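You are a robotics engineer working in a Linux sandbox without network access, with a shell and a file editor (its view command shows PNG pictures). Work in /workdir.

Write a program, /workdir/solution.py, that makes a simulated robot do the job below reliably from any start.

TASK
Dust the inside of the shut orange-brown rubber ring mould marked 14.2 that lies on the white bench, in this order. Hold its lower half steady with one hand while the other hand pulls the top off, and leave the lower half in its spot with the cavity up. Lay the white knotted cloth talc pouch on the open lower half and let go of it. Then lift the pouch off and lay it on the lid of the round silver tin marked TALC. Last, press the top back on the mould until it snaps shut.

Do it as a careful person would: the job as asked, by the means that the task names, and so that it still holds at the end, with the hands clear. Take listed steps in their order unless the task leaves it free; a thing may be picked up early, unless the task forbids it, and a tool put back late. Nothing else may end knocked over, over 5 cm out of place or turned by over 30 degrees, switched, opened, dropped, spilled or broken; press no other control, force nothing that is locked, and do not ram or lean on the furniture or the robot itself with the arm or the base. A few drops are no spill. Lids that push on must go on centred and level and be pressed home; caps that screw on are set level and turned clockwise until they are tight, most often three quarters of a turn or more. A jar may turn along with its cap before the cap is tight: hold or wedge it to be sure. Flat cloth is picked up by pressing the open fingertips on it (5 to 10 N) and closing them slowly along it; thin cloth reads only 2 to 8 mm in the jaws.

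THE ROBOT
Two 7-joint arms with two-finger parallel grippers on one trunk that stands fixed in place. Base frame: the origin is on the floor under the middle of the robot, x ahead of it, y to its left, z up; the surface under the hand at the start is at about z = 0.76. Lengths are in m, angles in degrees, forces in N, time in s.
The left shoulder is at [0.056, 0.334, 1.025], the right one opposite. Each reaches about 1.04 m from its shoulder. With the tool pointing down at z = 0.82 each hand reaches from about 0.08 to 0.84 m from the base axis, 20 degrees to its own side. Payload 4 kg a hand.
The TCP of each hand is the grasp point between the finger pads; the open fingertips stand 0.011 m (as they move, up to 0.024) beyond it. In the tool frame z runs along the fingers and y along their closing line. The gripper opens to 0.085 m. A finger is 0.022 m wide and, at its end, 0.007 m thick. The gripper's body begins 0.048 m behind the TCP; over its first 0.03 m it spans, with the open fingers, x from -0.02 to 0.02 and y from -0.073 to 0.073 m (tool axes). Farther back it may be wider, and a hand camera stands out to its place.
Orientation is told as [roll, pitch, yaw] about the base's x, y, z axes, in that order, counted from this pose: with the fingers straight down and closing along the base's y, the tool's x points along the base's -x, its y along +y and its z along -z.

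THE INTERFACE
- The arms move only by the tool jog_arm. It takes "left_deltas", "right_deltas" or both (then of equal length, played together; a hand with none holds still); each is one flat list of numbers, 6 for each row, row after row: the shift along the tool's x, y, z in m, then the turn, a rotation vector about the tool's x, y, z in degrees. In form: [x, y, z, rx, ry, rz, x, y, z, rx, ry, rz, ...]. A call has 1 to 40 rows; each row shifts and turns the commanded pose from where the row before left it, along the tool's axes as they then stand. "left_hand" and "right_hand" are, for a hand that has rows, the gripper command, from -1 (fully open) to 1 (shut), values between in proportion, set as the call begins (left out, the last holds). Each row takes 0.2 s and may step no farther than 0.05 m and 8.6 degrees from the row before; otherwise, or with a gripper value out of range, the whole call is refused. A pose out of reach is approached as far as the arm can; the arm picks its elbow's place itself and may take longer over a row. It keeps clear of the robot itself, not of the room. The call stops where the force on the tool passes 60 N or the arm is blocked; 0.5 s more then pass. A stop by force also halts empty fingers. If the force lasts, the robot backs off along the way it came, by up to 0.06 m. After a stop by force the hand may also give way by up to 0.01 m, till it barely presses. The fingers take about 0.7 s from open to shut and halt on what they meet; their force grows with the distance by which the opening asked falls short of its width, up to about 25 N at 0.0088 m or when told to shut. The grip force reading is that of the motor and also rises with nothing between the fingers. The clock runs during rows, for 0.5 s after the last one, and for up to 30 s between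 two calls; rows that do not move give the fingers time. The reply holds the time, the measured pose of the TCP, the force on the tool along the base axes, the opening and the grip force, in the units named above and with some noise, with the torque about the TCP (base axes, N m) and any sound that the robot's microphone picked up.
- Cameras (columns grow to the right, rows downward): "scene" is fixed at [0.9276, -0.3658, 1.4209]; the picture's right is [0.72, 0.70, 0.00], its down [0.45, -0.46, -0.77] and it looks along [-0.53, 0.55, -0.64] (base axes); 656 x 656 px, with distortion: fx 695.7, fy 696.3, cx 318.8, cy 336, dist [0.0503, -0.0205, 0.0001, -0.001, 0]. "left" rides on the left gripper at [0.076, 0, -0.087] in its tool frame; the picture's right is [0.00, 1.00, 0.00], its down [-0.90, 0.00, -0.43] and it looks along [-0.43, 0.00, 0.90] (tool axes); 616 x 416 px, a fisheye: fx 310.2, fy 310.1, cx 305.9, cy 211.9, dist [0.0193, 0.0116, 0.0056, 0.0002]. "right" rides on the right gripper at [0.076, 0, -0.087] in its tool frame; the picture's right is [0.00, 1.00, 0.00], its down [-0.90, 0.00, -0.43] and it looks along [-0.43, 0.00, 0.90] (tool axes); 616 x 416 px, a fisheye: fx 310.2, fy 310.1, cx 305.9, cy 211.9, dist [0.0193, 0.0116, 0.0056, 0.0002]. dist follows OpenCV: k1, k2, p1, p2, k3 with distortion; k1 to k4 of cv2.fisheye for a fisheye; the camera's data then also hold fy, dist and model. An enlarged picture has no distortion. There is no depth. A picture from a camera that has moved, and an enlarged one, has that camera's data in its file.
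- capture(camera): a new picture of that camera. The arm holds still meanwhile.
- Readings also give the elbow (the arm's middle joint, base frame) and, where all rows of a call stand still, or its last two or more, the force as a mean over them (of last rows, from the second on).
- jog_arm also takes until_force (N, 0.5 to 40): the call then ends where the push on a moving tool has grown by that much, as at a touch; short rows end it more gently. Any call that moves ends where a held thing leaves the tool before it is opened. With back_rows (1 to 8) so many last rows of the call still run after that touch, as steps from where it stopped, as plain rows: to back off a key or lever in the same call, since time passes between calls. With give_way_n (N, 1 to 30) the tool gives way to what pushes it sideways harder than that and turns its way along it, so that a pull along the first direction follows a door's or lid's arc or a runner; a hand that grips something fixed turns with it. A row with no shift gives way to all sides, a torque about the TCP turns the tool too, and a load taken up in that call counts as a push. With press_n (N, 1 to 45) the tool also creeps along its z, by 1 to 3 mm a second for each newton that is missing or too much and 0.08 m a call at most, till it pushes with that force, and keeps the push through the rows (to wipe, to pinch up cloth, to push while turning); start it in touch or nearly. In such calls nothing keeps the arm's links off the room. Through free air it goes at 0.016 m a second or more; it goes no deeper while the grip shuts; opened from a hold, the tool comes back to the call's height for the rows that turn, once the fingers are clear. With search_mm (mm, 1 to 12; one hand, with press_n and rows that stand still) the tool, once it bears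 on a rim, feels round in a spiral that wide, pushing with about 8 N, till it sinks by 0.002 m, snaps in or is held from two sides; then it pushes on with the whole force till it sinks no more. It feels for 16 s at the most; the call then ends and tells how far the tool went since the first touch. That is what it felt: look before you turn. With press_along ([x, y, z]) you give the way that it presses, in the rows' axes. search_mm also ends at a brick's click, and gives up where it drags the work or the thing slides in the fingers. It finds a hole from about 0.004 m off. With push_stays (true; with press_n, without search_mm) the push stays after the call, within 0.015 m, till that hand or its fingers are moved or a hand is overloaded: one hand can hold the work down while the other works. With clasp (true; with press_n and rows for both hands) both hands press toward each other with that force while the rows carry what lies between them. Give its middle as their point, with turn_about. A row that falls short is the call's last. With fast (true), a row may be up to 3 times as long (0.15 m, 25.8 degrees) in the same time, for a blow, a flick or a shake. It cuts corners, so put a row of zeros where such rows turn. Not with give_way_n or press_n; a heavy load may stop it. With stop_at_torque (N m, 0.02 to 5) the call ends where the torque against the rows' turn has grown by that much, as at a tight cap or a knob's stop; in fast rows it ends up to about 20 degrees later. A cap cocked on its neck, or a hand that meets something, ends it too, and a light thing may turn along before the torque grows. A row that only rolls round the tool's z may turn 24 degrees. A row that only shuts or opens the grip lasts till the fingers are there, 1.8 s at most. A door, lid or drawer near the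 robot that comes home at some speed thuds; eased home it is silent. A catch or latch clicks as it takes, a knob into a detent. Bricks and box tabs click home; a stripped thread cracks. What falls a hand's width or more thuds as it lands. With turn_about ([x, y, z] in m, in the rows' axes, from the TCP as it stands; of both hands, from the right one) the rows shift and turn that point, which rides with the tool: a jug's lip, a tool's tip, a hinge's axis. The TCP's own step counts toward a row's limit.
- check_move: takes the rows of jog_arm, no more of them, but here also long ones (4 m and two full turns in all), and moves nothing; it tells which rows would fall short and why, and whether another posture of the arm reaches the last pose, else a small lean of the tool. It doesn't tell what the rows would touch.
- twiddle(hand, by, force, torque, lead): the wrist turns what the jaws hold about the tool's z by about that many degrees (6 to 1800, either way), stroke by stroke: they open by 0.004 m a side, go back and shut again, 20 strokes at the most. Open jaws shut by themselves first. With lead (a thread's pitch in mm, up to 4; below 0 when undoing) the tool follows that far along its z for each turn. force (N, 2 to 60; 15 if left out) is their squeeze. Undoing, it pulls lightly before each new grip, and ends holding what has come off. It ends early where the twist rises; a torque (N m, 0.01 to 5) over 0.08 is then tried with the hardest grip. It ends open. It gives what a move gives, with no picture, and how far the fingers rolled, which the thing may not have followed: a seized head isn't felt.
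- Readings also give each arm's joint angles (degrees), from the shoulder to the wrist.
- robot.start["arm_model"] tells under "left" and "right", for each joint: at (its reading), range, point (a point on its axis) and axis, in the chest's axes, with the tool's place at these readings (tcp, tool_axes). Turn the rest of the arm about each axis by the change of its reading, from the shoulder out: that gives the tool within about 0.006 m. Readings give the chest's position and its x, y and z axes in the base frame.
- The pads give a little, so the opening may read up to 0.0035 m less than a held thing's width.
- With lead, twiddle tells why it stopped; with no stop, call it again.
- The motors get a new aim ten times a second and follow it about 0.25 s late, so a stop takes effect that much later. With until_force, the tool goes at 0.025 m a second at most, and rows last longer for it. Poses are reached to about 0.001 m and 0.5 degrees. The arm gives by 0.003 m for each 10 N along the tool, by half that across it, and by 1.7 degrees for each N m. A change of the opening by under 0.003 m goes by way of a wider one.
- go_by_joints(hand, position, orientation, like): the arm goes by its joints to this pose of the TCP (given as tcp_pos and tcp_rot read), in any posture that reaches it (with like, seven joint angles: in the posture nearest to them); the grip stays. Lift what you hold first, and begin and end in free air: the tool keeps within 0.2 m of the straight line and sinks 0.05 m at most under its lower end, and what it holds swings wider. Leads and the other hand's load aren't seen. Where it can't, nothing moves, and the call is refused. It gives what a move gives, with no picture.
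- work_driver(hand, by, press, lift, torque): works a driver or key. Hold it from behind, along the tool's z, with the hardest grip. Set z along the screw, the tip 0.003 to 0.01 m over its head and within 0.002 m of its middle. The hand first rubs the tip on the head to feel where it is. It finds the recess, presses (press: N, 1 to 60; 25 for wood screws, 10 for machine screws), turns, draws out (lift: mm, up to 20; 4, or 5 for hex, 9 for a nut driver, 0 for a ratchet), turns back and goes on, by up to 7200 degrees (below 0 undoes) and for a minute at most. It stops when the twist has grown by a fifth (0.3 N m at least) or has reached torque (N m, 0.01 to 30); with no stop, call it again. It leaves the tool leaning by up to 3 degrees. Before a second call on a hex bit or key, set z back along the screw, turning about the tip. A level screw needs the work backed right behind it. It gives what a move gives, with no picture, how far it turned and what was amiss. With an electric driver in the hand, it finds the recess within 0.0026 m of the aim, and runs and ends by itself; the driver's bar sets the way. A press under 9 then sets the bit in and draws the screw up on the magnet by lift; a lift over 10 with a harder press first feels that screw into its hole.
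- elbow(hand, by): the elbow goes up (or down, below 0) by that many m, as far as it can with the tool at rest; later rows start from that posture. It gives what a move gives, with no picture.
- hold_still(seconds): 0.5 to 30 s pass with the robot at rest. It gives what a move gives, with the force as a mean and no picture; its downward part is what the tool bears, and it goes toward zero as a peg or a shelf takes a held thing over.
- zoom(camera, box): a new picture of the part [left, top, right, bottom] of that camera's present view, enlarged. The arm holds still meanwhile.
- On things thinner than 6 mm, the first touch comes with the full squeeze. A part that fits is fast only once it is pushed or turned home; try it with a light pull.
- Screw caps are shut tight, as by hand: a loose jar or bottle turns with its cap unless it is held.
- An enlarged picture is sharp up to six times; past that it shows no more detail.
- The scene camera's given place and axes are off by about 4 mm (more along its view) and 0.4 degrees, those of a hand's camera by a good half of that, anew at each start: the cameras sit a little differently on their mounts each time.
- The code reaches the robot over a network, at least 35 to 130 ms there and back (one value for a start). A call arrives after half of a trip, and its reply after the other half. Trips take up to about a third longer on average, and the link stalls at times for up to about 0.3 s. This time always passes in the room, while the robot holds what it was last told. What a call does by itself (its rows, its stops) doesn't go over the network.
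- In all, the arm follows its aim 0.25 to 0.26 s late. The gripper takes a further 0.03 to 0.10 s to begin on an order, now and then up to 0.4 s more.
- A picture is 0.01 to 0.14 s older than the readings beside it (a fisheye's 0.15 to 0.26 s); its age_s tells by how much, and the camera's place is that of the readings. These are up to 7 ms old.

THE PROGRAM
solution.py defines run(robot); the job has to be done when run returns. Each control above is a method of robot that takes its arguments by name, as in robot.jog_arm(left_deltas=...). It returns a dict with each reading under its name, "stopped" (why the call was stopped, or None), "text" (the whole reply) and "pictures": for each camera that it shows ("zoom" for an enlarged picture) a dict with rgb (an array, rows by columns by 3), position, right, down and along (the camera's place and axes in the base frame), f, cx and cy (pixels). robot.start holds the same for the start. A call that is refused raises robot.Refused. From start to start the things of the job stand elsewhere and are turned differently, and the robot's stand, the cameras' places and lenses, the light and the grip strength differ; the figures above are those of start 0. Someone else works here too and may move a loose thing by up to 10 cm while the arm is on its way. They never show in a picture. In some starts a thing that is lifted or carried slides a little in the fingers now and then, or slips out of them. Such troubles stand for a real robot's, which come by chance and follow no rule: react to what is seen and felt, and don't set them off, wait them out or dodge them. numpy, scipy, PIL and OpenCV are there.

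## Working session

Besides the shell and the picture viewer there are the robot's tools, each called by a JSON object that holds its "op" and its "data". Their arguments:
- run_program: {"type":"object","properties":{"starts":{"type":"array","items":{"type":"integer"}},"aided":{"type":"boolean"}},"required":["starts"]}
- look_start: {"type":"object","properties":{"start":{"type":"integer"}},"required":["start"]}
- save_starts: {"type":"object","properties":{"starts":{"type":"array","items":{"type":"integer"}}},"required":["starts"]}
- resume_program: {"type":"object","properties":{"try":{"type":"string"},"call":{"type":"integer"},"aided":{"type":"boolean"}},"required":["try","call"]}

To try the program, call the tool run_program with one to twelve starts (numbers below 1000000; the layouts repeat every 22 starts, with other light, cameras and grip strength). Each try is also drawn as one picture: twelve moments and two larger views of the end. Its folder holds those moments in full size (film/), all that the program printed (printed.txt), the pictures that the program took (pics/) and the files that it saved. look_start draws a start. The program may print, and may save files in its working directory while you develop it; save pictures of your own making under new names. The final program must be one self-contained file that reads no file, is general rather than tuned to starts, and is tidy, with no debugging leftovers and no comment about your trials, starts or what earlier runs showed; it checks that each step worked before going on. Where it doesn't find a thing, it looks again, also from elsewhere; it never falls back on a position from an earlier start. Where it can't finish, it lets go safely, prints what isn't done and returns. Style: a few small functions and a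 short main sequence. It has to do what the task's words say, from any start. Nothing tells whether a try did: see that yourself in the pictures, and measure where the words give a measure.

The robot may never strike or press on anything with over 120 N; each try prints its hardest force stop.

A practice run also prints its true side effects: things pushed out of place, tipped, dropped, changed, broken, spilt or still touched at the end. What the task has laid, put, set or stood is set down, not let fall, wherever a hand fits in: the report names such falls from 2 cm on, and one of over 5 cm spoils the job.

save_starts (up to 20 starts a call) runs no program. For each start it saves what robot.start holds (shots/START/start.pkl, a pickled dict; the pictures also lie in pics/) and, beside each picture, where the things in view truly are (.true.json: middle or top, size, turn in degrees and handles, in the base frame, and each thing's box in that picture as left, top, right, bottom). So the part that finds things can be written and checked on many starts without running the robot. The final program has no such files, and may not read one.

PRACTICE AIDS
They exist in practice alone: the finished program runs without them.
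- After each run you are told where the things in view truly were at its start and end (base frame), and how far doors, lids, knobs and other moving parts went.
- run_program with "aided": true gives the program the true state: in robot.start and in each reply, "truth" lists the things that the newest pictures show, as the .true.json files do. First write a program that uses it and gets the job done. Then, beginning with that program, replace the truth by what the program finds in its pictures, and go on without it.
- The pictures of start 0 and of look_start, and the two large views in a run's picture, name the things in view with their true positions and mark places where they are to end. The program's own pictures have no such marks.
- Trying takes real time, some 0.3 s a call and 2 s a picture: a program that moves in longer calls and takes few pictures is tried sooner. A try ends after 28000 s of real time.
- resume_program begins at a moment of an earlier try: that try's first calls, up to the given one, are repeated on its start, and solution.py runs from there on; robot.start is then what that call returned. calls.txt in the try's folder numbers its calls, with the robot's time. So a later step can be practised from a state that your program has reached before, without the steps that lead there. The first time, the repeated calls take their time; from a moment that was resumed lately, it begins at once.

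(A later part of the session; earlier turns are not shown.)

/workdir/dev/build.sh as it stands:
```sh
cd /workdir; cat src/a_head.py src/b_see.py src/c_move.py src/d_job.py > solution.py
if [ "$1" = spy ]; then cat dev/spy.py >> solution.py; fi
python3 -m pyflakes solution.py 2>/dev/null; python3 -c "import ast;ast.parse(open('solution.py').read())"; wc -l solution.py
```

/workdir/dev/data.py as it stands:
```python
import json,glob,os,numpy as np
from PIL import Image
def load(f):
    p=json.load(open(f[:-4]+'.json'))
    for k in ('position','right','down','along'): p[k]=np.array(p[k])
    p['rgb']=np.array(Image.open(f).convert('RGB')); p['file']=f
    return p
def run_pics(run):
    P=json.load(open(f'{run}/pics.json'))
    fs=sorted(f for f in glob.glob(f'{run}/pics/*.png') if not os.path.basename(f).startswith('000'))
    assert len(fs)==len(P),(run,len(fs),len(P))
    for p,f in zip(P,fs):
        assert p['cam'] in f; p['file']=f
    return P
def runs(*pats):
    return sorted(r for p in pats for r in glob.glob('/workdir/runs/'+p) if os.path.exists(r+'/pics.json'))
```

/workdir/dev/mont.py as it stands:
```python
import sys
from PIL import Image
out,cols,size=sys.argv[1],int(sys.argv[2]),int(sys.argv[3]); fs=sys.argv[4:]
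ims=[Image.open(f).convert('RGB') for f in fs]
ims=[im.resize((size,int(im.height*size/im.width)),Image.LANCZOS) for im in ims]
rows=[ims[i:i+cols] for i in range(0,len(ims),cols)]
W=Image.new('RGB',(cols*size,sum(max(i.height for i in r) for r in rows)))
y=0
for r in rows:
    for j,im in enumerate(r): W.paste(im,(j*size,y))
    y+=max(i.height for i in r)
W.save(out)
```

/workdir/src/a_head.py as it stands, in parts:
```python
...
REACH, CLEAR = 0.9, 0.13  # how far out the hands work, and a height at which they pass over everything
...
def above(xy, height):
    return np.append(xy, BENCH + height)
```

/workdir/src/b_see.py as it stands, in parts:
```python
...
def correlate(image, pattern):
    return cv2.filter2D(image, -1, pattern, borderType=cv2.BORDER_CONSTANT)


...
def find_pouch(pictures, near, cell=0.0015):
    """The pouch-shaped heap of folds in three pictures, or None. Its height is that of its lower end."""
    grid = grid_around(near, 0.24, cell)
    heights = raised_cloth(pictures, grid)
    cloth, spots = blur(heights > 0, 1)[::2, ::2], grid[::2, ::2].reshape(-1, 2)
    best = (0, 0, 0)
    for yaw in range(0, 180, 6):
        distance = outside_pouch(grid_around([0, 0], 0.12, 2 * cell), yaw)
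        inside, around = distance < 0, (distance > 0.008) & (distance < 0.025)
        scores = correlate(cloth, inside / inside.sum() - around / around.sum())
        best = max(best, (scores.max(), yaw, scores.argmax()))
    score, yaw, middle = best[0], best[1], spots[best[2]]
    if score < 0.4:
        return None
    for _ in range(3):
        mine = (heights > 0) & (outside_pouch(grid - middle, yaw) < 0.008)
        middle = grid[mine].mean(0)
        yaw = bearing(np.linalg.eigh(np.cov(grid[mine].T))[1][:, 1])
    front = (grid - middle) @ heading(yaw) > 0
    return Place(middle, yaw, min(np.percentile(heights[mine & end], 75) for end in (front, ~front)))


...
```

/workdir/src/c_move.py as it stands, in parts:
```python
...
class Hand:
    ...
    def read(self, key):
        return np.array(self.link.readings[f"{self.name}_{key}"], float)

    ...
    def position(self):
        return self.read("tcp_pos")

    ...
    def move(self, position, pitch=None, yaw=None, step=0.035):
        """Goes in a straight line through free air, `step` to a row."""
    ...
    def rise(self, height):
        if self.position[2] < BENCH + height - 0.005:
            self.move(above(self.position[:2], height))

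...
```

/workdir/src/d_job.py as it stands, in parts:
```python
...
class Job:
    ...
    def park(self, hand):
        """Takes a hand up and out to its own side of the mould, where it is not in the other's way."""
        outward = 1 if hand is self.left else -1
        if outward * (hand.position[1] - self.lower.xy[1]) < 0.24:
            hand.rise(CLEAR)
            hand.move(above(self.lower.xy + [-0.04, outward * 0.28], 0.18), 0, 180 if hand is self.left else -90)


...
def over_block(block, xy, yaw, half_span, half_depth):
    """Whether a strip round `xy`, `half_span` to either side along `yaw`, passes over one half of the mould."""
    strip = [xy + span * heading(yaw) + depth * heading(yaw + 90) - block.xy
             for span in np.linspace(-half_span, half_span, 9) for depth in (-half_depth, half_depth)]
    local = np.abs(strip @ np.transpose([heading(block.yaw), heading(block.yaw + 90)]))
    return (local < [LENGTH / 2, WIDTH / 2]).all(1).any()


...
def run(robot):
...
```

{"op": "run_program", "data": {"starts": [0,1], "aided": true}}

```text
start 0: the program ran to its end; ended at 138 s after 100 calls; force stops 0; side effects: spare mould was pushed out of place; picture: runs/012_start0/film.png
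truly, at the start (base frame, m): ring mould middle [0.52, -0.05, 0.77], turned -90.0 degrees; talc pouch middle [0.505, 0.22, 0.778]; talc tin lid middle [0.745, 0.15, 0.778], turned -90.0 degrees; mould top middle [0.52, -0.05, 0.786], turned -90.0 degrees; power switch middle [0.695, 0.422, 0.964], turned to 90.0 degrees (shut 0.0, open 90.0); heat key middle [0.747, 0.459, 0.989], slid to -0.0 (shut 0.0, open 0.002); fan key middle [0.767, 0.481, 0.989], slid to -0.0 (shut 0.0, open 0.002); time minus key middle [0.762, 0.485, 0.963], slid to -0.0 (shut 0.0, open 0.002); back key middle [0.786, 0.503, 0.989], slid to -0.0 (shut 0.0, open 0.002); time plus key middle [0.782, 0.507, 0.963], slid to -0.0 (shut 0.0, open 0.002); third program key middle [0.778, 0.511, 0.936], slid to -0.0 (shut 0.0, open 0.002); wax ring middle [0.741, -0.01, 0.767], turned -104.0 degrees; talc tin middle [0.745, 0.15, 0.771], turned -90.0 degrees; wax ring middle [0.746, 0.031, 0.767], turned -82.0 degrees; steel ring tray middle [0.75, -0.02, 0.768], turned -88.0 degrees; stop key middle [0.806, 0.525, 0.989], slid to -0.0 (shut 0.0, open 0.002)
truly, at the end (base frame, m): ring mould middle [0.514, -0.116, 0.77], turned -91.0 degrees; talc pouch middle [0.506, 0.038, 0.778]; talc tin lid middle [0.745, 0.15, 0.778], turned -90.0 degrees; mould top middle [0.514, -0.116, 0.786], turned -91.0 degrees; wax ring middle [0.741, -0.01, 0.767], turned -104.0 degrees; wax ring middle [0.746, 0.031, 0.767], turned -82.0 degrees; steel ring tray middle [0.75, -0.02, 0.768], turned -88.0 degrees; bench scale tare button middle [0.734, -0.275, 0.779], slid to -0.0 (shut 0.0, open 0.002); rubber stamp middle [0.74, -0.39, 0.796], turned -84.0 degrees; talc tin middle [0.745, 0.15, 0.771],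 turned -90.0 degrees; wax offcut middle [0.852, 0.047, 0.764], turned -50.0 degrees; ink pad middle [0.77, -0.53, 0.768], turned -90.0 degrees; bench scale middle [0.82, -0.22, 0.769], turned -90.0 degrees; ring size mandrel middle [0.92, -0.03, 0.837], turned -90.0 degrees; wax offcut middle [0.881, 0.179, 0.767], turned -80.0 degrees; wax offcut middle [0.902, 0.139, 0.767], turned -120.0 degrees
truly, parts that move: power switch turns from 0 (shut) to 90 (open) degrees: 90 at the start, 90 to 90 on the way, 90 at the end; heat key slides from 0 (shut) to 2 (open) mm: -0 at the start, -0 to -0 on the way, -0 at the end; fan key slides from 0 (shut) to 2 (open) mm: -0 at the start, -0 to -0 on the way, -0 at the end; time minus key slides from 0 (shut) to 2 (open) mm: -0 at the start, -0 to -0 on the way, -0 at the end; back key slides from 0 (shut) to 2 (open) mm: -0 at the start, -0 to -0 on the way, -0 at the end; time plus key slides from 0 (shut) to 2 (open) mm: -0 at the start, -0 to -0 on the way, -0 at the end; third program key slides from 0 (shut) to 2 (open) mm: -0 at the start, -0 to -0 on the way, -0 at the end; stop key slides from 0 (shut) to 2 (open) mm: -0 at the start, -0 to -0 on the way, -0 at the end
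dust_mould: the left hand fell short of its aim
dust_mould: the left hand fell short of its aim
dust_mould: the left hand fell short of its aim
dust_mould: the left hand met something
dust_mould: the hand missed the pouch
dust_mould: the hand missed the pouch
Not done: lay the pouch on the lower half; lay the pouch on the tin; press the top back on

start 1: the program ran to its end; ended at 242 s after 186 calls; force stops 0; side effects: spare mould was pushed out of place; picture: runs/012_start1/film.png
truly, at the start (base frame, m): ring mould middle [0.57, -0.15, 0.77], turned -90.0 degrees; talc pouch middle [0.683, 0.23, 0.778]; talc tin lid middle [0.795, 0.05, 0.778], turned -90.0 degrees; emergency stop middle [0.755, 0.313, 1.057], slid to 0.0 (shut 0.0, open 0.007); power switch middle [0.745, 0.322, 0.964], turned to 90.0 degrees (shut 0.0, open 90.0); mould top middle [0.57, -0.15, 0.786], turned -90.0 degrees; heat key middle [0.797, 0.359, 0.989], slid to -0.0 (shut 0.0, open 0.002); zero key middle [0.793, 0.363, 0.963], slid to -0.0 (shut 0.0, open 0.002)
truly, at the end (base frame, m): ring mould middle [0.574, -0.546, 0.77], turned -91.0 degrees; talc pouch middle [0.798, 0.056, 0.801]; talc tin lid middle [0.795, 0.05, 0.778], turned -90.0 degrees; mould top middle [0.574, -0.546, 0.786], turned -91.0 degrees; rubber stamp middle [0.79, -0.49, 0.796], turned -84.0 degrees; ink pad middle [0.82, -0.63, 0.768], turned -90.0 degrees; bench scale tare button middle [0.784, -0.375, 0.779], slid to -0.0 (shut 0.0, open 0.002); talc tin middle [0.795, 0.05, 0.771], turned -90.0 degrees; wax ring middle [0.796, -0.069, 0.767], turned -82.0 degrees; batch card middle [0.94, -0.51, 0.76]; wax ring middle [0.791, -0.11, 0.767], turned -104.0 degrees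; bench scale middle [0.87, -0.32, 0.769], turned -90.0 degrees; steel ring tray middle [0.8, -0.12, 0.768], turned -88.0 degrees
truly, parts that move: emergency stop slides from 0 (shut) to 7 (open) mm: 0 at the start, 0 to 0 on the way, 0 at the end; power switch turns from 0 (shut) to 90 (open) degrees: 90 at the start, 90 to 90 on the way, 90 at the end; heat key slides from 0 (shut) to 2 (open) mm: -0 at the start, -0 to -0 on the way, -0 at the end; zero key slides from 0 (shut) to 2 (open) mm: -0 at the start, -0 to -0 on the way, -0 at the end; bench scale tare button slides from 0 (shut) to 2 (open) mm: -0 at the start, -0 to -0 on the way, -0 at the end; top unit drawer slides from 0 (shut) to 370 (open) mm: -0 at the start, -0 to -0 on the way, -0 at the end; time minus key slides from 0 (shut) to 2 (open) mm: -0 at the start, -0 to -0 on the way, -0 at the end; third program key slides from 0 (shut) to 2 (open) mm: -0 at the start, -0 to -0 on the way, -0 at the end
shut_mould: the two halves are not both in view
shut_mould: the two halves are not both in view
shut_mould: the two halves are not both in view
shut_mould: the two halves are not both in view
shut_mould: the two halves are not both in view
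shut_mould: the two halves are not both in view
Not done: press the top back on
```

```bash
cd /workdir && cat > dev/log.sh <<'E'
# usage: log.sh run from to [width]
awk -v a=$2 -v b=$3 '{ if ($1+0>0) n=$1+0; if (n>=a && n<=b) print }' /workdir/runs/$1/log.txt | grep -v -E '^[0-9]+ look<[a-z_<]* *$' | sed -E -e 's/; the commanded pose is now the measured one//' -e 's/\(1 is at the shoulder\)//' -e 's/<[a-z_]+ t/ t/' | cut -c1-${4:-190}
E
chmod +x dev/log.sh; dev/log.sh 012_start0 1 70 230
```

```text
1 move<locate_mould t3.2 R [0.4524, -0.1423, 0.9001] [-0.1, 0.0, -90.0] F[-0.7, -0.7, 0.2] w0.0851 g0.0  
   > find_halves (0.5213 -0.0447 yaw 0.3 h 0.0175 t 0.0) (0.5213 -0.0447 yaw 0.3 h 0.0350 t 0.0)
3 move<locate_mould t5.3 R [0.5195, -0.1015, 0.9004] [-0.1, -0.1, -89.9] F[-0.5, 0.2, -0.4] w0.0851 g0.1  
   > find_halves (0.5215 -0.0445 yaw -0.1 h 0.0175 t 0.0) (0.5215 -0.0445 yaw -0.1 h 0.0350 t 0.0)
5 move<park t7.9 R [0.4807, -0.3248, 0.9393] [0.0, 0.0, -89.9] F[0.2, 0.5, -0.5] w0.0851 g0.0  
6 move<locate_pouch t13.7 L [0.4794, 0.0849, 0.9196] [0.0, 30.0, 179.9] F[-0.5, 0.3, 0.8] w0.0853 g0.1  
8 move<locate_pouch t15.0 L [0.4377, 0.1102, 0.919] [0.0, 30.0, 179.9] F[1.3, 0.5, 0.5] w0.0853 g0.1  
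10 move<locate_pouch t16.3 L [0.4414, 0.0625, 0.9207] [-0.1, 30.0, 179.9] F[-0.1, -0.5, -0.3] w0.0853 g0.1  
   > find_pouch (0.5168 0.2360 yaw 63.0 h 0.0350 t 0.0)
12 move<locate_pouch t21.0 L [0.4538, 0.2342, 0.9201] [0.1, 30.0, -179.6] F[0.6, -0.6, 0.5] w0.0853 g0.1  
14 move<locate_pouch t22.4 L [0.4137, 0.2617, 0.9199] [0.0, 30.0, 179.9] F[-0.3, 0.3, -0.1] w0.0853 g0.0  
16 move<locate_pouch t23.6 L [0.4135, 0.2111, 0.9195] [-0.1, 30.0, 179.9] F[-0.8, -0.1, -0.2] w0.0853 g0.1  
   > find_pouch (0.5070 0.2248 yaw 55.3 h 0.0350 t 0.0)
18 move<carry_pouch t28.1 L [0.4912, 0.2006, 0.8517] [0.1, 33.4, -124.6] F[-0.6, -0.5, -0.1] w0.0853 g0.0  
19 shift<creep t32.1 L [0.5062, 0.2234, 0.7899] [0.0, 33.4, -124.6] F[-0.4, 0.1, -1.7] w0.0853 g0.0  
20 grip<carry_pouch t34.3 L [0.5066, 0.2228, 0.7917] [0.4, 33.1, -124.4] F[0.2, 1.2, 4.0] w0.0143 g23.6   pouch=[0.505, 0.222, 0.778, 0, 0]
21 move<carry_pouch t35.7 L [0.5064, 0.2235, 0.8301] [-0.2, 33.1, -124.7] F[-0.1, 0.5, -0.5] w0.0139 g22.8   pouch=[0.505, 0.223, 0.813, 0, 0]
22 move<carry_pouch t39.3 L [0.5213, -0.0431, 0.8286] [-0.5, 33.5, 179.5] F[-0.5, 1.3, 1.8] w0.0139 g22.2   low=[0.52, -0.064, 0.77, -91.0, 0] pouch=[0.52, -0.041, 0.811, 0, 0] top=[0.52, -0.064, 0.786, -91.0, 0]
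23 shift<touch_down t40.7 L [0.5217, -0.0434, 0.8275] [-0.5, 33.5, 179.5] F[-0.4, 1.0, 1.5] w0.0139 g22.6 ['TOUCH'] 
24 grip<carry_pouch t42.1 L [0.5216, -0.0433, 0.8267] [-0.5, 33.5, 179.4] F[-0.4, -0.8, -0.1] w0.0851 g0.1   pouch=[0.519, -0.038, 0.811, 0, 0]
25 move<rise t43.3 L [0.5218, -0.0426, 0.8895] [0.2, 33.4, -179.7] F[-0.1, 0.7, 0.0] w0.0851 g0.0   pouch=[0.519, -0.036, 0.81, 0, 0]
26 move<locate_pouch t44.5 L [0.4601, -0.046, 0.923] [0.3, 29.9, 179.9] F[0.3, -0.4, 0.3] w0.0851 g0.1   pouch=[0.526, -0.016, 0.793, 0, 0]
28 move<locate_pouch t45.8 L [0.417, -0.0187, 0.9182] [-0.2, 30.1, 179.8] F[-0.7, -0.9, -0.3] w0.0851 g0.0   pouch=[0.526, -0.018, 0.792, 0, 0]
30 move<locate_pouch t47.2 L [0.4197, -0.0702, 0.9206] [-0.5, 29.7, -180.0] F[0.1, 0.2, 0.4] w0.0851 g0.1   pouch=[0.526, -0.02, 0.792, 0, 0]
   > find_pouch (0.6544 -0.1967 yaw 98.3 h 0.0450 t 0.0)
32 move<locate_pouch t51.5 L [0.5947, -0.197, 0.9194] [0.2, 30.0, -180.0] F[0.0, 0.2, 0.5] w0.0851 g0.0  
34 move<locate_pouch t52.8 L [0.5508, -0.1719, 0.9188] [0.2, 30.1, 180.0] F[0.8, 0.6, -0.3] w0.0851 g0.1  
36 move<locate_pouch t53.9 L [0.5555, -0.2061, 0.9205] [2.5, 30.2, -179.7] F[-0.6, 11.2, 1.5] w0.0851 g0.0 ['left hand out of reach, approached as far as the arm can: row 2 (row 2: the arm would meet the other arm; short by 0.01 m
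PRINT dust_mould: the left hand fell short of its aim
37 grip<let_go t54.7 L [0.5553, -0.2062, 0.9204] [2.7, 30.1, -179.6] F[-1.5, 11.4, 1.0] w0.0851 g0.1  
38 grip<let_go t55.5 R [0.4814, -0.3308, 0.9383] [-0.2, 1.5, -90.7] F[-0.5, -10.7, -1.4] w0.0851 g0.0  
39 move<locate_pouch t57.5 L [0.4525, -0.0508, 0.928] [-2.5, 30.0, 179.8] F[-0.5, 0.2, -0.1] w0.0851 g0.0  
PRINT dust_mould: the left hand fell short of its aim
40 grip<let_go t58.3 L [0.4525, -0.0508, 0.9281] [-2.6, 30.0, 179.9] F[-0.7, -0.4, 0.0] w0.0851 g0.1  
41 grip<let_go t59.1 R [0.4811, -0.3247, 0.9389] [0.0, 0.0, -89.9] F[-1.4, 0.4, -0.2] w0.0851 g0.1  
42 move<locate_pouch t60.1 L [0.4593, -0.0439, 0.9202] [0.0, 30.0, -179.9] F[-0.4, 0.0, -0.1] w0.0851 g0.1  
44 move<locate_pouch t61.5 L [0.4202, -0.0197, 0.9196] [-0.1, 29.9, 179.7] F[-0.4, 0.1, -0.3] w0.0851 g0.1  
46 move<locate_pouch t62.8 L [0.418, -0.0705, 0.918] [-0.1, 29.8, 179.7] F[0.0, 0.1, -0.8] w0.0851 g0.1  
   > find_pouch (0.5272 -0.0212 yaw 174.1 h 0.0575 t 0.0)
48 move<carry_pouch t66.2 L [0.4972, -0.0163, 0.8692] [0.0, 31.8, 174.4] F[1.3, 0.5, 0.0] w0.0851 g0.2  
49 shift<creep t70.3 L [0.5257, -0.0214, 0.8098] [0.2, 31.8, 174.5] F[-1.0, 0.7, 2.4] w0.0851 g0.6  
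50 grip<carry_pouch t71.7 L [0.5279, -0.0253, 0.8207] [1.1, 32.6, 174.6] F[-2.2, 0.7, 18.8] w0.01 g23.9   low=[0.525, -0.061, 0.772, -91.0, 4] pouch=[0.53, -0.015, 0.793, 0, 0] top=[0.526, -0.06, 0.788, -91.0, 4]
51 move<carry_pouch t72.7 L [0.5253, -0.0172, 0.8218] [-0.8, 30.7, 174.1] F[-0.2, -0.1, -1.4] w0.0091 g25.1   low=[0.525, -0.061, 0.77, -91.0, 0] pouch=[0.527, -0.011, 0.792, 0, 0] top=[0.525, -0.061, 0.786, -91.0, 0]
PRINT dust_mould: the left hand fell short of its aim
52 shift<touch_down t74.7 L [0.5251, -0.0179, 0.8132] [-0.8, 30.7, 174.1] F[-0.2, -0.1, 1.8] w0.0091 g24.8 ['TOUCH']  pouch=[0.526, -0.012, 0.79, 0, 0]
53 grip<let_go t76.2 L [0.5255, -0.0177, 0.8124] [-0.9, 30.7, 174.2] F[-0.2, 0.9, 0.1] w0.0853 g0.0   low=[0.52, -0.089, 0.77, -86.0, 0] pouch=[0.526, -0.017, 0.791, 0, 0] top=[0.52, -0.089, 0.786, -86.0, 0]
54 shift<let_go t77.3 L [0.505, -0.0162, 0.8519] [-0.9, 30.7, 174.2] F[-0.5, -0.5, 0.6] w0.0853 g0.1   pouch=[0.524, -0.037, 0.78, 0, 0]
55 move<rise t78.6 L [0.5053, -0.0154, 0.8901] [-0.2, 30.7, 173.6] F[1.1, -0.5, -0.3] w0.0853 g0.0  
56 grip<let_go t79.3 R [0.4811, -0.3246, 0.9389] [0.0, 0.0, -89.9] F[1.0, 0.1, 0.1] w0.0851 g0.1  
57 move<locate_pouch t80.6 L [0.4642, -0.0215, 0.9204] [0.1, 30.1, -179.9] F[-0.1, -0.4, -0.4] w0.0853 g0.0  
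59 move<locate_pouch t81.9 L [0.4255, 0.0037, 0.9196] [0.1, 30.1, -179.9] F[0.0, 0.7, 0.1] w0.0853 g0.0  
61 move<locate_pouch t83.2 L [0.4243, -0.0481, 0.9196] [0.0, 30.0, -179.9] F[-0.7, 0.3, -0.3] w0.0853 g0.0  
   > find_pouch (0.5317 -0.0360 yaw 176.7 h 0.0375 t 0.0)
63 move<carry_pouch t86.9 L [0.501, -0.0327, 0.8683] [-0.3, 31.8, 176.6] F[-0.7, -0.1, 0.2] w0.0853 g0.0  
64 shift<creep t91.2 L [0.531, -0.0365, 0.8102] [-0.2, 31.8, 176.7] F[0.4, -0.4, 0.5] w0.0853 g0.1 ['TOUCH'] 
PRINT dust_mould: the left hand met something
65 grip<let_go t92.0 L [0.531, -0.0367, 0.8102] [-0.2, 31.8, 176.7] F[0.1, -0.2, 1.0] w0.0853 g0.1  
66 shift<let_go t93.2 L [0.5103, -0.0335, 0.8483] [0.0, 31.9, 176.7] F[-0.2, 0.1, 0.9] w0.0853 g0.0  
67 move<rise t94.5 L [0.5102, -0.033, 0.8895] [0.0, 31.9, 176.7] F[-0.8, -0.1, 0.1] w0.0853 g0.0  
68 grip<let_go t95.3 R [0.4811, -0.3246, 0.9389] [0.0, 0.0, -89.9] F[-0.8, 0.3, 1.1] w0.0851 g0.0  
69 move<locate_pouch t96.5 L [0.4699, -0.0381, 0.9215] [-0.2, 30.2, 179.9] F[1.0, -0.1, -0.1] w0.0853 g0.1  
```

```bash
cd /workdir && python3 - <<'E'
s=open('src/d_job.py').read()
s=s.replace("for span in np.linspace(-half_span, half_span, 9) for depth in (-half_depth, half_depth)]","for span in np.linspace(-half_span, half_span, 9) for depth in np.linspace(-half_depth, half_depth, 5)]")
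s=s.replace("""        if outward * (hand.position[1] - self.lower.xy[1]) < 0.24:
            hand.rise(CLEAR)
            hand.move(above(self.lower.xy + [-0.04, outward * 0.28], 0.18), 0, 180 if hand is self.left else -90)""",
"""        if outward * (hand.position[1] - self.lower.xy[1]) < 0.28:
            hand.rise(CLEAR)
            pitch, yaw, out = (30, 180, 0.3) if hand is self.left else (0, -90, 0.42)
            hand.move(above(self.lower.xy + [-0.07, outward * out], 0.2), pitch, yaw)""")
open('src/d_job.py','w').write(s)
s=open('src/b_see.py').read()
s=s.replace("""        scores = correlate(cloth, inside / inside.sum() - around / around.sum())
""","""        scores = correlate(cloth, inside / inside.sum() - around / around.sum()).ravel() * nearby
""")
s=s.replace("""    best = (0, 0, 0)
""","""    nearby, best = np.linalg.norm(spots - near, axis=1) < 0.16, (0, 0, 0)
""")
open('src/b_see.py','w').write(s)
E
dev/build.sh spy; python3 - <<'E'
import sys,subprocess; sys.path.insert(0,'/workdir/dev')
from data import *
P=run_pics('/workdir/runs/012_start0')
fs=[p['file'] for p in P if p['n'] in (2,4,7,13,27,33)]
subprocess.run(['python3','/workdir/dev/mont.py','/workdir/view/a.png','3','420']+fs)
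E
```

```text
729 solution.py
```

View /workdir/view/a.png

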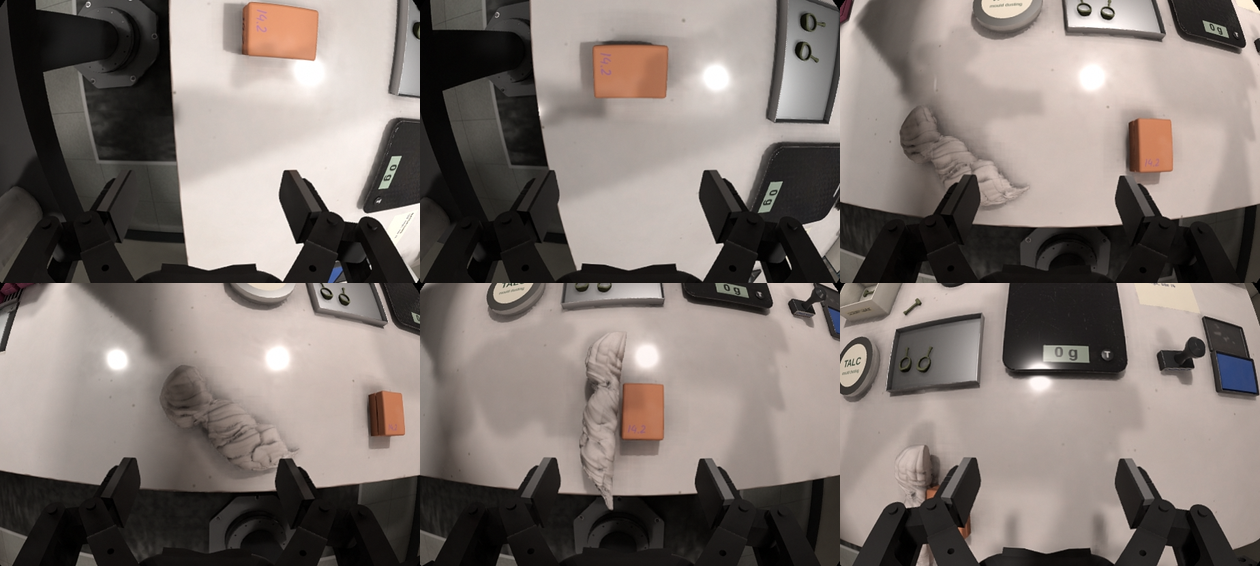

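{"op": "run_program", "data": {"starts": [0,1], "aided": true}}

```text
start 0: the program ran to its end; ended at 187 s after 116 calls; force stops 0; side effects: none; picture: runs/013_start0/film.png
truly, at the start (base frame, m): ring mould middle [0.52, -0.05, 0.77], turned -90.0 degrees; talc pouch middle [0.505, 0.22, 0.778]; talc tin lid middle [0.745, 0.15, 0.778], turned -90.0 degrees; mould top middle [0.52, -0.05, 0.786], turned -90.0 degrees; power switch middle [0.695, 0.422, 0.964], turned to 90.0 degrees (shut 0.0, open 90.0); heat key middle [0.747, 0.459, 0.989], slid to -0.0 (shut 0.0, open 0.002); fan key middle [0.767, 0.481, 0.989], slid to -0.0 (shut 0.0, open 0.002); time minus key middle [0.762, 0.485, 0.963], slid to -0.0 (shut 0.0, open 0.002); back key middle [0.786, 0.503, 0.989], slid to -0.0 (shut 0.0, open 0.002); time plus key middle [0.782, 0.507, 0.963], slid to -0.0 (shut 0.0, open 0.002); third program key middle [0.778, 0.511, 0.936], slid to -0.0 (shut 0.0, open 0.002); wax ring middle [0.741, -0.01, 0.767], turned -104.0 degrees; talc tin middle [0.745, 0.15, 0.771], turned -90.0 degrees; wax ring middle [0.746, 0.031, 0.767], turned -82.0 degrees; steel ring tray middle [0.75, -0.02, 0.768], turned -88.0 degrees; stop key middle [0.806, 0.525, 0.989], slid to -0.0 (shut 0.0, open 0.002)
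truly, at the end (base frame, m): ring mould middle [0.52, -0.049, 0.77], turned -90.0 degrees; talc pouch middle [0.743, 0.154, 0.801]; talc tin lid middle [0.745, 0.15, 0.778], turned -90.0 degrees; mould top middle [0.52, -0.049, 0.786], turned -90.0 degrees; wax ring middle [0.741, -0.01, 0.767], turned -104.0 degrees; steel ring tray middle [0.75, -0.02, 0.768], turned -88.0 degrees; wax ring middle [0.746, 0.031, 0.767], turned -82.0 degrees; bench scale tare button middle [0.734, -0.275, 0.779], slid to -0.0 (shut 0.0, open 0.002); bench scale middle [0.82, -0.22, 0.769], turned -90.0 degrees; talc tin middle [0.745, 0.15, 0.771], turned -90.0 degrees; rubber stamp middle [0.74, -0.39, 0.796], turned -84.0 degrees; wax offcut middle [0.852, 0.047, 0.764], turned -50.0 degrees; ring size mandrel middle [0.92, -0.03, 0.837], turned -90.0 degrees
truly, parts that move: power switch turns from 0 (shut) to 90 (open) degrees: 90 at the start, 90 to 90 on the way, 90 at the end; heat key slides from 0 (shut) to 2 (open) mm: -0 at the start, -0 to -0 on the way, -0 at the end; fan key slides from 0 (shut) to 2 (open) mm: -0 at the start, -0 to -0 on the way, -0 at the end; time minus key slides from 0 (shut) to 2 (open) mm: -0 at the start, -0 to -0 on the way, -0 at the end; back key slides from 0 (shut) to 2 (open) mm: -0 at the start, -0 to -0 on the way, -0 at the end; time plus key slides from 0 (shut) to 2 (open) mm: -0 at the start, -0 to -0 on the way, -0 at the end; third program key slides from 0 (shut) to 2 (open) mm: -0 at the start, -0 to -0 on the way, -0 at the end; stop key slides from 0 (shut) to 2 (open) mm: -0 at the start, -0 to -0 on the way, -0 at the end
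Done.

start 1: the program ran to its end; ended at 256 s after 179 calls; force stops 0; side effects: none; picture: runs/013_start1/film.png
truly, at the start (base frame, m): ring mould middle [0.57, -0.15, 0.77], turned -90.0 degrees; talc pouch middle [0.683, 0.23, 0.778]; talc tin lid middle [0.795, 0.05, 0.778], turned -90.0 degrees; emergency stop middle [0.755, 0.313, 1.057], slid to 0.0 (shut 0.0, open 0.007); power switch middle [0.745, 0.322, 0.964], turned to 90.0 degrees (shut 0.0, open 90.0); mould top middle [0.57, -0.15, 0.786], turned -90.0 degrees; heat key middle [0.797, 0.359, 0.989], slid to -0.0 (shut 0.0, open 0.002); zero key middle [0.793, 0.363, 0.963], slid to -0.0 (shut 0.0, open 0.002)
truly, at the end (base frame, m): ring mould middle [0.57, -0.149, 0.77], turned -90.0 degrees; talc pouch middle [0.798, 0.06, 0.801]; talc tin lid middle [0.795, 0.05, 0.778], turned -90.0 degrees; mould top middle [0.57, -0.149, 0.786], turned -90.0 degrees; wax ring middle [0.791, -0.11, 0.767], turned -104.0 degrees; steel ring tray middle [0.8, -0.12, 0.768], turned -88.0 degrees; wax ring middle [0.796, -0.069, 0.767], turned -82.0 degrees; bench scale tare button middle [0.784, -0.375, 0.779], slid to -0.0 (shut 0.0, open 0.002); bench scale middle [0.87, -0.32, 0.769], turned -90.0 degrees; talc tin middle [0.795, 0.05, 0.771], turned -90.0 degrees; rubber stamp middle [0.79, -0.49, 0.796], turned -84.0 degrees; wax offcut middle [0.902, -0.053, 0.764], turned -50.0 degrees; ring size mandrel middle [0.97, -0.13, 0.837], turned -90.0 degrees
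truly, parts that move: emergency stop slides from 0 (shut) to 7 (open) mm: 0 at the start, 0 to 0 on the way, 0 at the end; power switch turns from 0 (shut) to 90 (open) degrees: 90 at the start, 90 to 90 on the way, 90 at the end; heat key slides from 0 (shut) to 2 (open) mm: -0 at the start, -0 to -0 on the way, -0 at the end; zero key slides from 0 (shut) to 2 (open) mm: -0 at the start, -0 to -0 on the way, -0 at the end; bench scale tare button slides from 0 (shut) to 2 (open) mm: -0 at the start, -0 to -0 on the way, -0 at the end; top unit drawer slides from 0 (shut) to 370 (open) mm: -0 at the start, -0 to -0 on the way, -0 at the end; second unit drawer slides from 0 (shut) to 370 (open) mm: 0 at the start, 0 to 0 on the way, 0 at the end; time minus key slides from 0 (shut) to 2 (open) mm: -0 at the start, -0 to -0 on the way, -0 at the end
dust_mould: the pouch does not lie squarely on it
dust_mould: the pouch does not lie squarely on it
Done.
```

```bash
cd /workdir && dev/log.sh 013_start1 1 400 170 | grep -v 'move<locate_pouch' | sed -E 's/ F\[[^]]*\]//' | awk '{print}' | sed -n '1,125p'
```

```text
1 move<locate_mould t3.2 R [0.418, -0.2478, 0.9005] [0.0, -0.2, -89.9] w0.085 g0.1  
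   > find_halves (0.5711 -0.1479 yaw -0.1 h 0.0175 t 0.0) (0.5711 -0.1479 yaw -0.1 h 0.0350 t 0.0)
3 move<locate_mould t5.5 R [0.5722, -0.2017, 0.9005] [-0.2, 0.2, -90.3] w0.085 g0.1  
   > find_halves (0.5713 -0.1470 yaw -0.4 h 0.0175 t 0.0) (0.5713 -0.1470 yaw -0.4 h 0.0350 t 0.0)
5 move<measure_shut_mould t9.0 R [0.6162, -0.1488, 0.8635] [-0.2, -0.1, 0.1] w0.085 g0.0  
7 move<measure_shut_mould t14.9 R [0.5246, -0.1463, 0.866] [-0.3, 0.1, -180.0] w0.085 g0.1  
9 move<pull_top_off t18.7 R [0.5711, -0.2375, 0.829] [0.4, 59.8, -89.5] w0.085 g0.1  
10 move<pull_top_off t26.2 L [0.5706, -0.0826, 0.9204] [0.1, -18.1, -89.8] w0.0852 g0.1  
11 move<pull_top_off t27.4 R [0.5702, -0.2162, 0.7844] [0.2, 59.9, -89.5] w0.085 g0.0  
12 move<pull_top_off t28.8 L [0.5692, -0.1307, 0.8395] [-0.1, -18.0, -89.9] w0.0852 g0.1  
13 shift<creep t30.9 R [0.5699, -0.1874, 0.781] [0.2, 59.9, -89.5] w0.085 g0.1  
14 shift<creep t33.6 L [0.5691, -0.1442, 0.8007] [-0.1, -18.0, -89.9] w0.0852 g0.0  
   > find_halves (0.5699 -0.1517 yaw 0.0 h 0.0175 t 0.0) (0.5699 -0.1517 yaw 0.0 h 0.0350 t 0.0)
16 move<settle t35.0 R [0.5693, -0.187, 0.7797] [-0.8, 60.3, -90.4] w0.085 g0.0  
17 move<settle t36.0 R [0.5704, -0.1878, 0.7791] [0.3, 59.9, -89.5] w0.085 g0.0  
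18 move<settle t36.9 R [0.5704, -0.1863, 0.7786] [0.3, 59.9, -89.5] w0.085 g0.1  
19 move<settle t37.9 R [0.5696, -0.1866, 0.7788] [0.3, 59.9, -89.5] w0.085 g0.0  
20 move<settle t38.8 L [0.5693, -0.1428, 0.7994] [-0.1, -18.0, -89.8] w0.0852 g0.1  
21 move<settle t39.8 L [0.5701, -0.1437, 0.8004] [-0.1, -18.0, -89.8] w0.0852 g0.0  
22 grip<pull_top_off t40.7 L [0.5701, -0.1437, 0.8004] [-0.1, -18.0, -89.8] w0.0712 g0.0  
23 grip<pull_top_off t41.6 L [0.57, -0.1438, 0.8004] [-0.1, -18.0, -89.8] w0.0682 g4.6  
24 grip<pull_top_off t42.6 L [0.57, -0.1437, 0.8006] [0.1, -18.0, -89.9] w0.0682 g25.3  
25 grip<pull_top_off t43.6 R [0.5696, -0.1865, 0.7788] [0.3, 59.9, -89.5] w0.0712 g0.1  
26 grip<pull_top_off t44.5 R [0.5699, -0.1868, 0.7788] [0.3, 59.8, -89.6] w0.0677 g7.4 ['heard: pop'] 
27 shift<pull_top_off t46.7 L [0.5709, -0.1444, 0.8147] [0.2, -18.0, -89.9] w0.0682 g25.1   top=[0.571, -0.151, 0.801, -90.0, 0]
28 shift<pull_top_off t47.8 L [0.5711, -0.1438, 0.8233] [0.1, -18.0, -89.9] w0.0682 g24.6   top=[0.571, -0.15, 0.809, -90.0, 0]
29 shift<touch_down t48.9 R [0.5702, -0.1868, 0.7798] [0.1, 60.1, -89.8] w0.0677 g7.2 ['TOUCH'] 
30 grip<let_go t49.8 R [0.5702, -0.1868, 0.7797] [0.1, 60.1, -89.8] w0.0847 g0.0  
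31 shift<let_go t51.0 R [0.5711, -0.222, 0.8038] [0.3, 60.0, -89.8] w0.0847 g0.1  
32 move<rise t52.3 R [0.5706, -0.2201, 0.8914] [-0.7, 59.9, -90.2] w0.0847 g0.1  
33 move<park t55.2 R [0.4997, -0.5711, 0.9589] [0.0, -0.1, -90.2] w0.0847 g0.1  
34 move<pull_top_off t56.2 L [0.5691, -0.1439, 0.8111] [0.2, -18.0, -89.9] w0.0682 g25.1   top=[0.569, -0.15, 0.797, -90.0, 0]
35 move<lay_top_aside t58.0 L [0.5705, -0.2082, 0.8108] [0.1, -18.0, -89.9] w0.0682 g24.8   top=[0.57, -0.215, 0.797, -90.0, 0]
36 move<lay_top_aside t59.5 L [0.5684, -0.2532, 0.8016] [-0.3, -18.1, -89.7] w0.0682 g25.2   top=[0.568, -0.259, 0.787, -90.0, 0]
37 shift<touch_down t62.4 L [0.5694, -0.2542, 0.7828] [-0.3, -18.1, -89.7] w0.0682 g24.9 ['TOUCH']  top=[0.569, -0.26, 0.769, -90.0, 0]
38 grip<let_go t63.4 L [0.5694, -0.2542, 0.7828] [-0.3, -18.1, -89.7] w0.0854 g0.1  
39 shift<let_go t64.5 L [0.5695, -0.2398, 0.8262] [-0.3, -18.1, -89.7] w0.0854 g0.2  
40 move<rise t65.7 L [0.5691, -0.2412, 0.8904] [0.1, -17.9, -89.8] w0.0854 g0.0  
41 move<park t69.0 L [0.4985, 0.1479, 0.9599] [0.1, 29.8, -179.7] w0.0854 g0.1  
42 move<locate_mould t72.1 R [0.5692, -0.2054, 0.9007] [0.0, -0.1, -90.2] w0.0847 g0.0  
   > find_halves (0.5699 -0.1508 yaw -0.0 h 0.0175 t 0.0) (0.5691 -0.2612 yaw 0.2 h 0.0175 t 0.0)
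44 move<park t75.6 R [0.5014, -0.572, 0.9579] [0.1, 0.1, -89.6] w0.0847 g0.1  
   > find_pouch (0.6941 -0.1105 yaw 90.5 h 0.0525 t 0.0)
   > find_pouch None
   > find_pouch (0.6784 0.2390 yaw 158.5 h 0.0325 t 0.0)
   > find_pouch (0.6853 0.2324 yaw 157.3 h 0.0350 t 0.0)
69 move<carry_pouch t102.7 L [0.6551, 0.2451, 0.8477] [-0.2, 41.8, 157.1] w0.0854 g0.2  
70 shift<creep t106.7 L [0.6857, 0.2327, 0.7911] [-0.2, 41.8, 157.1] w0.0854 g0.0  
71 grip<carry_pouch t109.3 L [0.6862, 0.2322, 0.7931] [0.1, 42.3, 157.1] w0.014 g23.5   pouch=[0.687, 0.233, 0.778, 0, 0]
72 move<carry_pouch t110.7 L [0.6852, 0.233, 0.8287] [-0.5, 41.8, 156.8] w0.0138 g22.3   pouch=[0.687, 0.235, 0.81, 0, 0]
73 move<carry_pouch t115.6 L [0.5697, -0.1519, 0.8294] [0.1, 42.0, -180.0] w0.0133 g22.0   pouch=[0.571, -0.149, 0.809, 0, 0]
74 shift<touch_down t118.4 L [0.5702, -0.1523, 0.8143] [0.1, 42.0, -180.0] w0.0133 g22.7 ['TOUCH']  pouch=[0.571, -0.15, 0.795, 0, 0]
75 grip<carry_pouch t119.8 L [0.5693, -0.1518, 0.8138] [0.1, 41.9, -180.0] w0.0847 g0.0  
76 move<rise t121.1 L [0.5701, -0.1524, 0.8917] [0.1, 41.9, 180.0] w0.0847 g0.0   pouch=[0.571, -0.148, 0.794, 0, 0]
   > find_pouch (0.5672 -0.1459 yaw -178.4 h 0.0500 t 0.0)
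PRINT dust_mould: the pouch does not lie squarely on it
83 grip<let_go t127.2 L [0.4685, -0.1767, 0.9219] [0.0, 30.1, -179.9] w0.0847 g0.1  
84 grip<let_go t128.0 R [0.5012, -0.5714, 0.9582] [0.1, 0.0, -89.6] w0.0847 g0.1  
   > find_pouch (0.5733 -0.1474 yaw 179.8 h 0.0500 t 0.0)
91 move<carry_pouch t134.7 L [0.5426, -0.147, 0.8701] [-0.3, 35.4, 179.7] w0.0847 g0.1  
92 shift<creep t138.9 L [0.5738, -0.1465, 0.8086] [-0.3, 35.4, 179.7] w0.0847 g0.0  
93 grip<carry_pouch t141.0 L [0.5739, -0.1473, 0.8105] [0.1, 35.7, 179.7] w0.0136 g24.6   pouch=[0.572, -0.146, 0.793, 0, 0]
94 move<carry_pouch t142.4 L [0.5714, -0.1471, 0.8402] [-0.1, 35.7, 179.6] w0.0131 g24.2   pouch=[0.57, -0.145, 0.821, 0, 0]
95 move<carry_pouch t143.3 L [0.5699, -0.15, 0.8407] [0.0, 35.2, -179.9] w0.0131 g23.7   pouch=[0.568, -0.148, 0.821, 0, 0]
96 shift<touch_down t147.2 L [0.5725, -0.1509, 0.813] [0.0, 35.2, -179.9] w0.0131 g24.0 ['TOUCH']  pouch=[0.571, -0.149, 0.794, 0, 0]
97 grip<carry_pouch t148.6 L [0.572, -0.1513, 0.8124] [-0.1, 35.2, -179.9] w0.0849 g0.1  
98 move<rise t149.9 L [0.5709, -0.1511, 0.8898] [0.1, 35.7, -179.8] w0.0849 g0.1  
   > find_pouch (0.5677 -0.1463 yaw -178.5 h 0.0475 t 0.0)
PRINT dust_mould: the pouch does not lie squarely on it
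105 grip<let_go t156.7 L [0.467, -0.1757, 0.9202] [-0.2, 30.1, -179.9] w0.0849 g0.0  
106 grip<let_go t157.4 R [0.5011, -0.5716, 0.9583] [0.1, 0.0, -89.6] w0.0847 g0.0  
   > find_pouch (0.5694 -0.1484 yaw 176.0 h 0.0525 t 0.0)
113 move<carry_pouch t164.4 L [0.5385, -0.1457, 0.8674] [0.1, 35.0, 176.3] w0.0849 g0.0  
114 shift<creep t168.3 L [0.5692, -0.1487, 0.8072] [0.1, 35.0, 176.4] w0.0849 g0.0  
115 grip<carry_pouch t170.3 L [0.5691, -0.1493, 0.8091] [0.2, 35.2, 176.4] w0.015 g24.5  
116 move<carry_pouch t171.4 L [0.5695, -0.148, 0.838] [0.2, 35.1, 175.8] w0.0139 g24.8   pouch=[0.572, -0.148, 0.82, 0, 0]
117 move<carry_pouch t172.4 L [0.5696, -0.151, 0.8377] [-0.2, 35.6, 179.7] w0.0139 g25.1   pouch=[0.572, -0.151, 0.819, 0, 0]
118 shift<touch_down t176.3 L [0.5701, -0.1513, 0.8103] [-0.2, 35.5, 179.7] w0.0139 g25.0 ['TOUCH']  pouch=[0.573, -0.151, 0.793, 0, 0]
119 grip<carry_pouch t177.7 L [0.5699, -0.1506, 0.8101] [-0.2, 35.5, -179.9] w0.0853 g0.1  
120 move<rise t179.0 L [0.5695, -0.1501, 0.8889] [-0.2, 35.0, 179.5] w0.0853 g0.0  
   > find_pouch (0.5597 -0.1469 yaw -172.7 h 0.0525 t 0.0)
127 move<locate_tin t186.1 L [0.5003, -0.0208, 0.9188] [0.0, 34.8, 180.0] w0.0853 g0.1  
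   > find_tin None
129 move<locate_tin t188.1 L [0.4947, 0.1487, 0.9213] [0.0, 35.2, 180.0] w0.0853 g0.0  
   > find_tin None
131 move<locate_tin t190.2 L [0.618, 0.0085, 0.9189] [-0.1, 35.2, 180.0] w0.0853 g0.1  
   > find_tin (0.7954 0.0512 yaw 0.0 h 0.0230 t 0.0)
133 move<locate_tin t191.7 L [0.7038, 0.0501, 0.9178] [-0.1, 34.7, 180.0] w0.0853 g0.1  
   > find_tin (0.7954 0.0527 yaw 0.0 h 0.0230 t 0.0)
   > find_pouch (0.5657 -0.1508 yaw -172.7 h 0.0475 t 0.0)
141 move<carry_pouch t200.0 L [0.535, -0.1533, 0.8684] [-0.4, 35.1, -173.2] w0.0853 g0.2  
142 shift<creep t203.9 L [0.5656, -0.1522, 0.8074] [-0.4, 35.1, -173.3] w0.0853 g0.1  
143 grip<carry_pouch t206.3 L [0.5657, -0.1525, 0.8097] [0.0, 35.2, -173.0] w0.0161 g23.6   pouch=[0.575, -0.15, 0.793, 0, 0]
144 move<carry_pouch t207.7 L [0.5663, -0.1503, 0.8417] [-0.1, 35.2, -172.5] w0.0158 g22.4   pouch=[0.575, -0.147, 0.822, 0, 0]
145 move<carry_pouch t211.6 L [0.7938, 0.0523, 0.8432] [0.0, 35.0, -137.8] w0.0158 g22.1   pouch=[0.799, 0.06, 0.822, 0, 0]
146 shift<touch_down t215.3 L [0.7938, 0.0525, 0.8182] [0.1, 35.0, -137.8] w0.0158 g22.1 ['TOUCH']  pouch=[0.799, 0.061, 0.801, 0, 0]
147 grip<carry_pouch t216.7 L [0.7941, 0.0525, 0.8184] [0.0, 35.0, -137.9] w0.0851 g0.0  
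148 move<rise t218.0 L [0.7949, 0.0525, 0.889] [0.0, 34.9, -137.8] w0.0851 g0.0  
   > find_pouch (0.7852 0.0605 yaw -135.1 h 0.0550 t 0.0)
155 move<park t226.6 L [0.5012, 0.148, 0.9601] [-0.1, 30.1, 179.8] w0.0851 g0.1  
156 move<locate_mould t229.7 R [0.5685, -0.2069, 0.8995] [-0.1, 0.0, -90.1] w0.0847 g0.1  
   > find_halves (0.5700 -0.1509 yaw 0.4 h 0.0175 t 0.0) (0.5691 -0.2617 yaw -0.0 h 0.0175 t 0.0)
158 move<grip_top t231.6 R [0.569, -0.2638, 0.8219] [-0.1, 0.0, -90.2] w0.0847 g0.1  
159 shift<creep t234.2 R [0.5712, -0.2598, 0.7823] [-0.1, 0.0, -90.1] w0.0847 g0.1  
160 move<settle t235.1 R [0.5687, -0.262, 0.78] [-0.1, 0.0, -90.2] w0.0847 g0.1  
161 move<settle t236.1 R [0.5692, -0.2618, 0.7822] [0.4, 0.1, -89.7] w0.0847 g0.0  
162 move<settle t237.0 R [0.5688, -0.2617, 0.7807] [-0.1, 0.0, -90.2] w0.0847 g0.1  
163 grip<grip_top t238.0 R [0.5689, -0.2616, 0.781] [-0.1, 0.0, -90.2] w0.0708 g0.1  
164 grip<grip_top t238.9 R [0.569, -0.2617, 0.781] [-0.2, 0.0, -90.2] w0.0678 g5.0  
165 grip<grip_top t239.9 R [0.5689, -0.2617, 0.7812] [-0.1, 0.0, -90.1] w0.0678 g23.9  
166 shift<shut_mould t240.8 R [0.5689, -0.2618, 0.8116] [-0.2, 0.1, -90.2] w0.0678 g24.9   top=[0.569, -0.261, 0.799, -90.0, 0]
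167 move<shut_mould t242.4 R [0.5707, -0.2158, 0.811] [-0.1, -0.4, -89.7] w0.0678 g24.6   top=[0.571, -0.215, 0.799, -90.0, 0]
   > aim_top [ 0.57032417 -0.15075763] -89.87333954146982
169 move<shut_mould t244.4 R [0.5704, -0.1494, 0.8115] [0.3, 0.1, -89.7] w0.0678 g24.8   top=[0.57, -0.148, 0.799, -90.0, 0]
170 move<settle t245.3 R [0.5697, -0.1516, 0.8071] [-0.2, 0.1, -89.7] w0.0678 g24.6   top=[0.569, -0.15, 0.795, -90.0, 0]
171 move<settle t246.3 R [0.5705, -0.1504, 0.806] [-0.2, 0.1, -89.7] w0.0678 g24.2  
172 move<settle t247.2 R [0.5701, -0.152, 0.8074] [0.3, 0.1, -90.2] w0.0678 g24.5  
173 move<settle t248.2 R [0.5702, -0.1506, 0.8065] [-0.2, -0.4, -89.7] w0.0678 g24.7  
174 shift<touch_down t249.9 R [0.5701, -0.1503, 0.8003] [-0.2, -0.4, -89.7] w0.0678 g24.5 ['TOUCH']  top=[0.57, -0.149, 0.788, -90.0, 0]
175 shut_mould<run t251.6 R [0.5708, -0.1501, 0.7987] [-0.1, -0.2, -89.7] w0.0678 g24.5 ['heard: snap']  top=[0.571, -0.149, 0.786, -90.0, 0]
176 grip<shut_mould t253.0 R [0.5705, -0.1502, 0.7987] [-0.1, -0.1, -89.7] w0.0853 g0.1  
177 move<rise t254.3 R [0.5695, -0.1486, 0.8823] [-0.1, -0.1, -89.7] w0.0853 g0.1  
178 move<locate_mould t255.5 R [0.5695, -0.2093, 0.8998] [0.1, -0.1, -90.1] w0.0853 g0.1  
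   > find_halves (0.5706 -0.1501 yaw 0.5 h 0.0175 t 0.0) (0.5706 -0.1501 yaw 0.5 h 0.0350 t 0.0)
PRINT Done.
```

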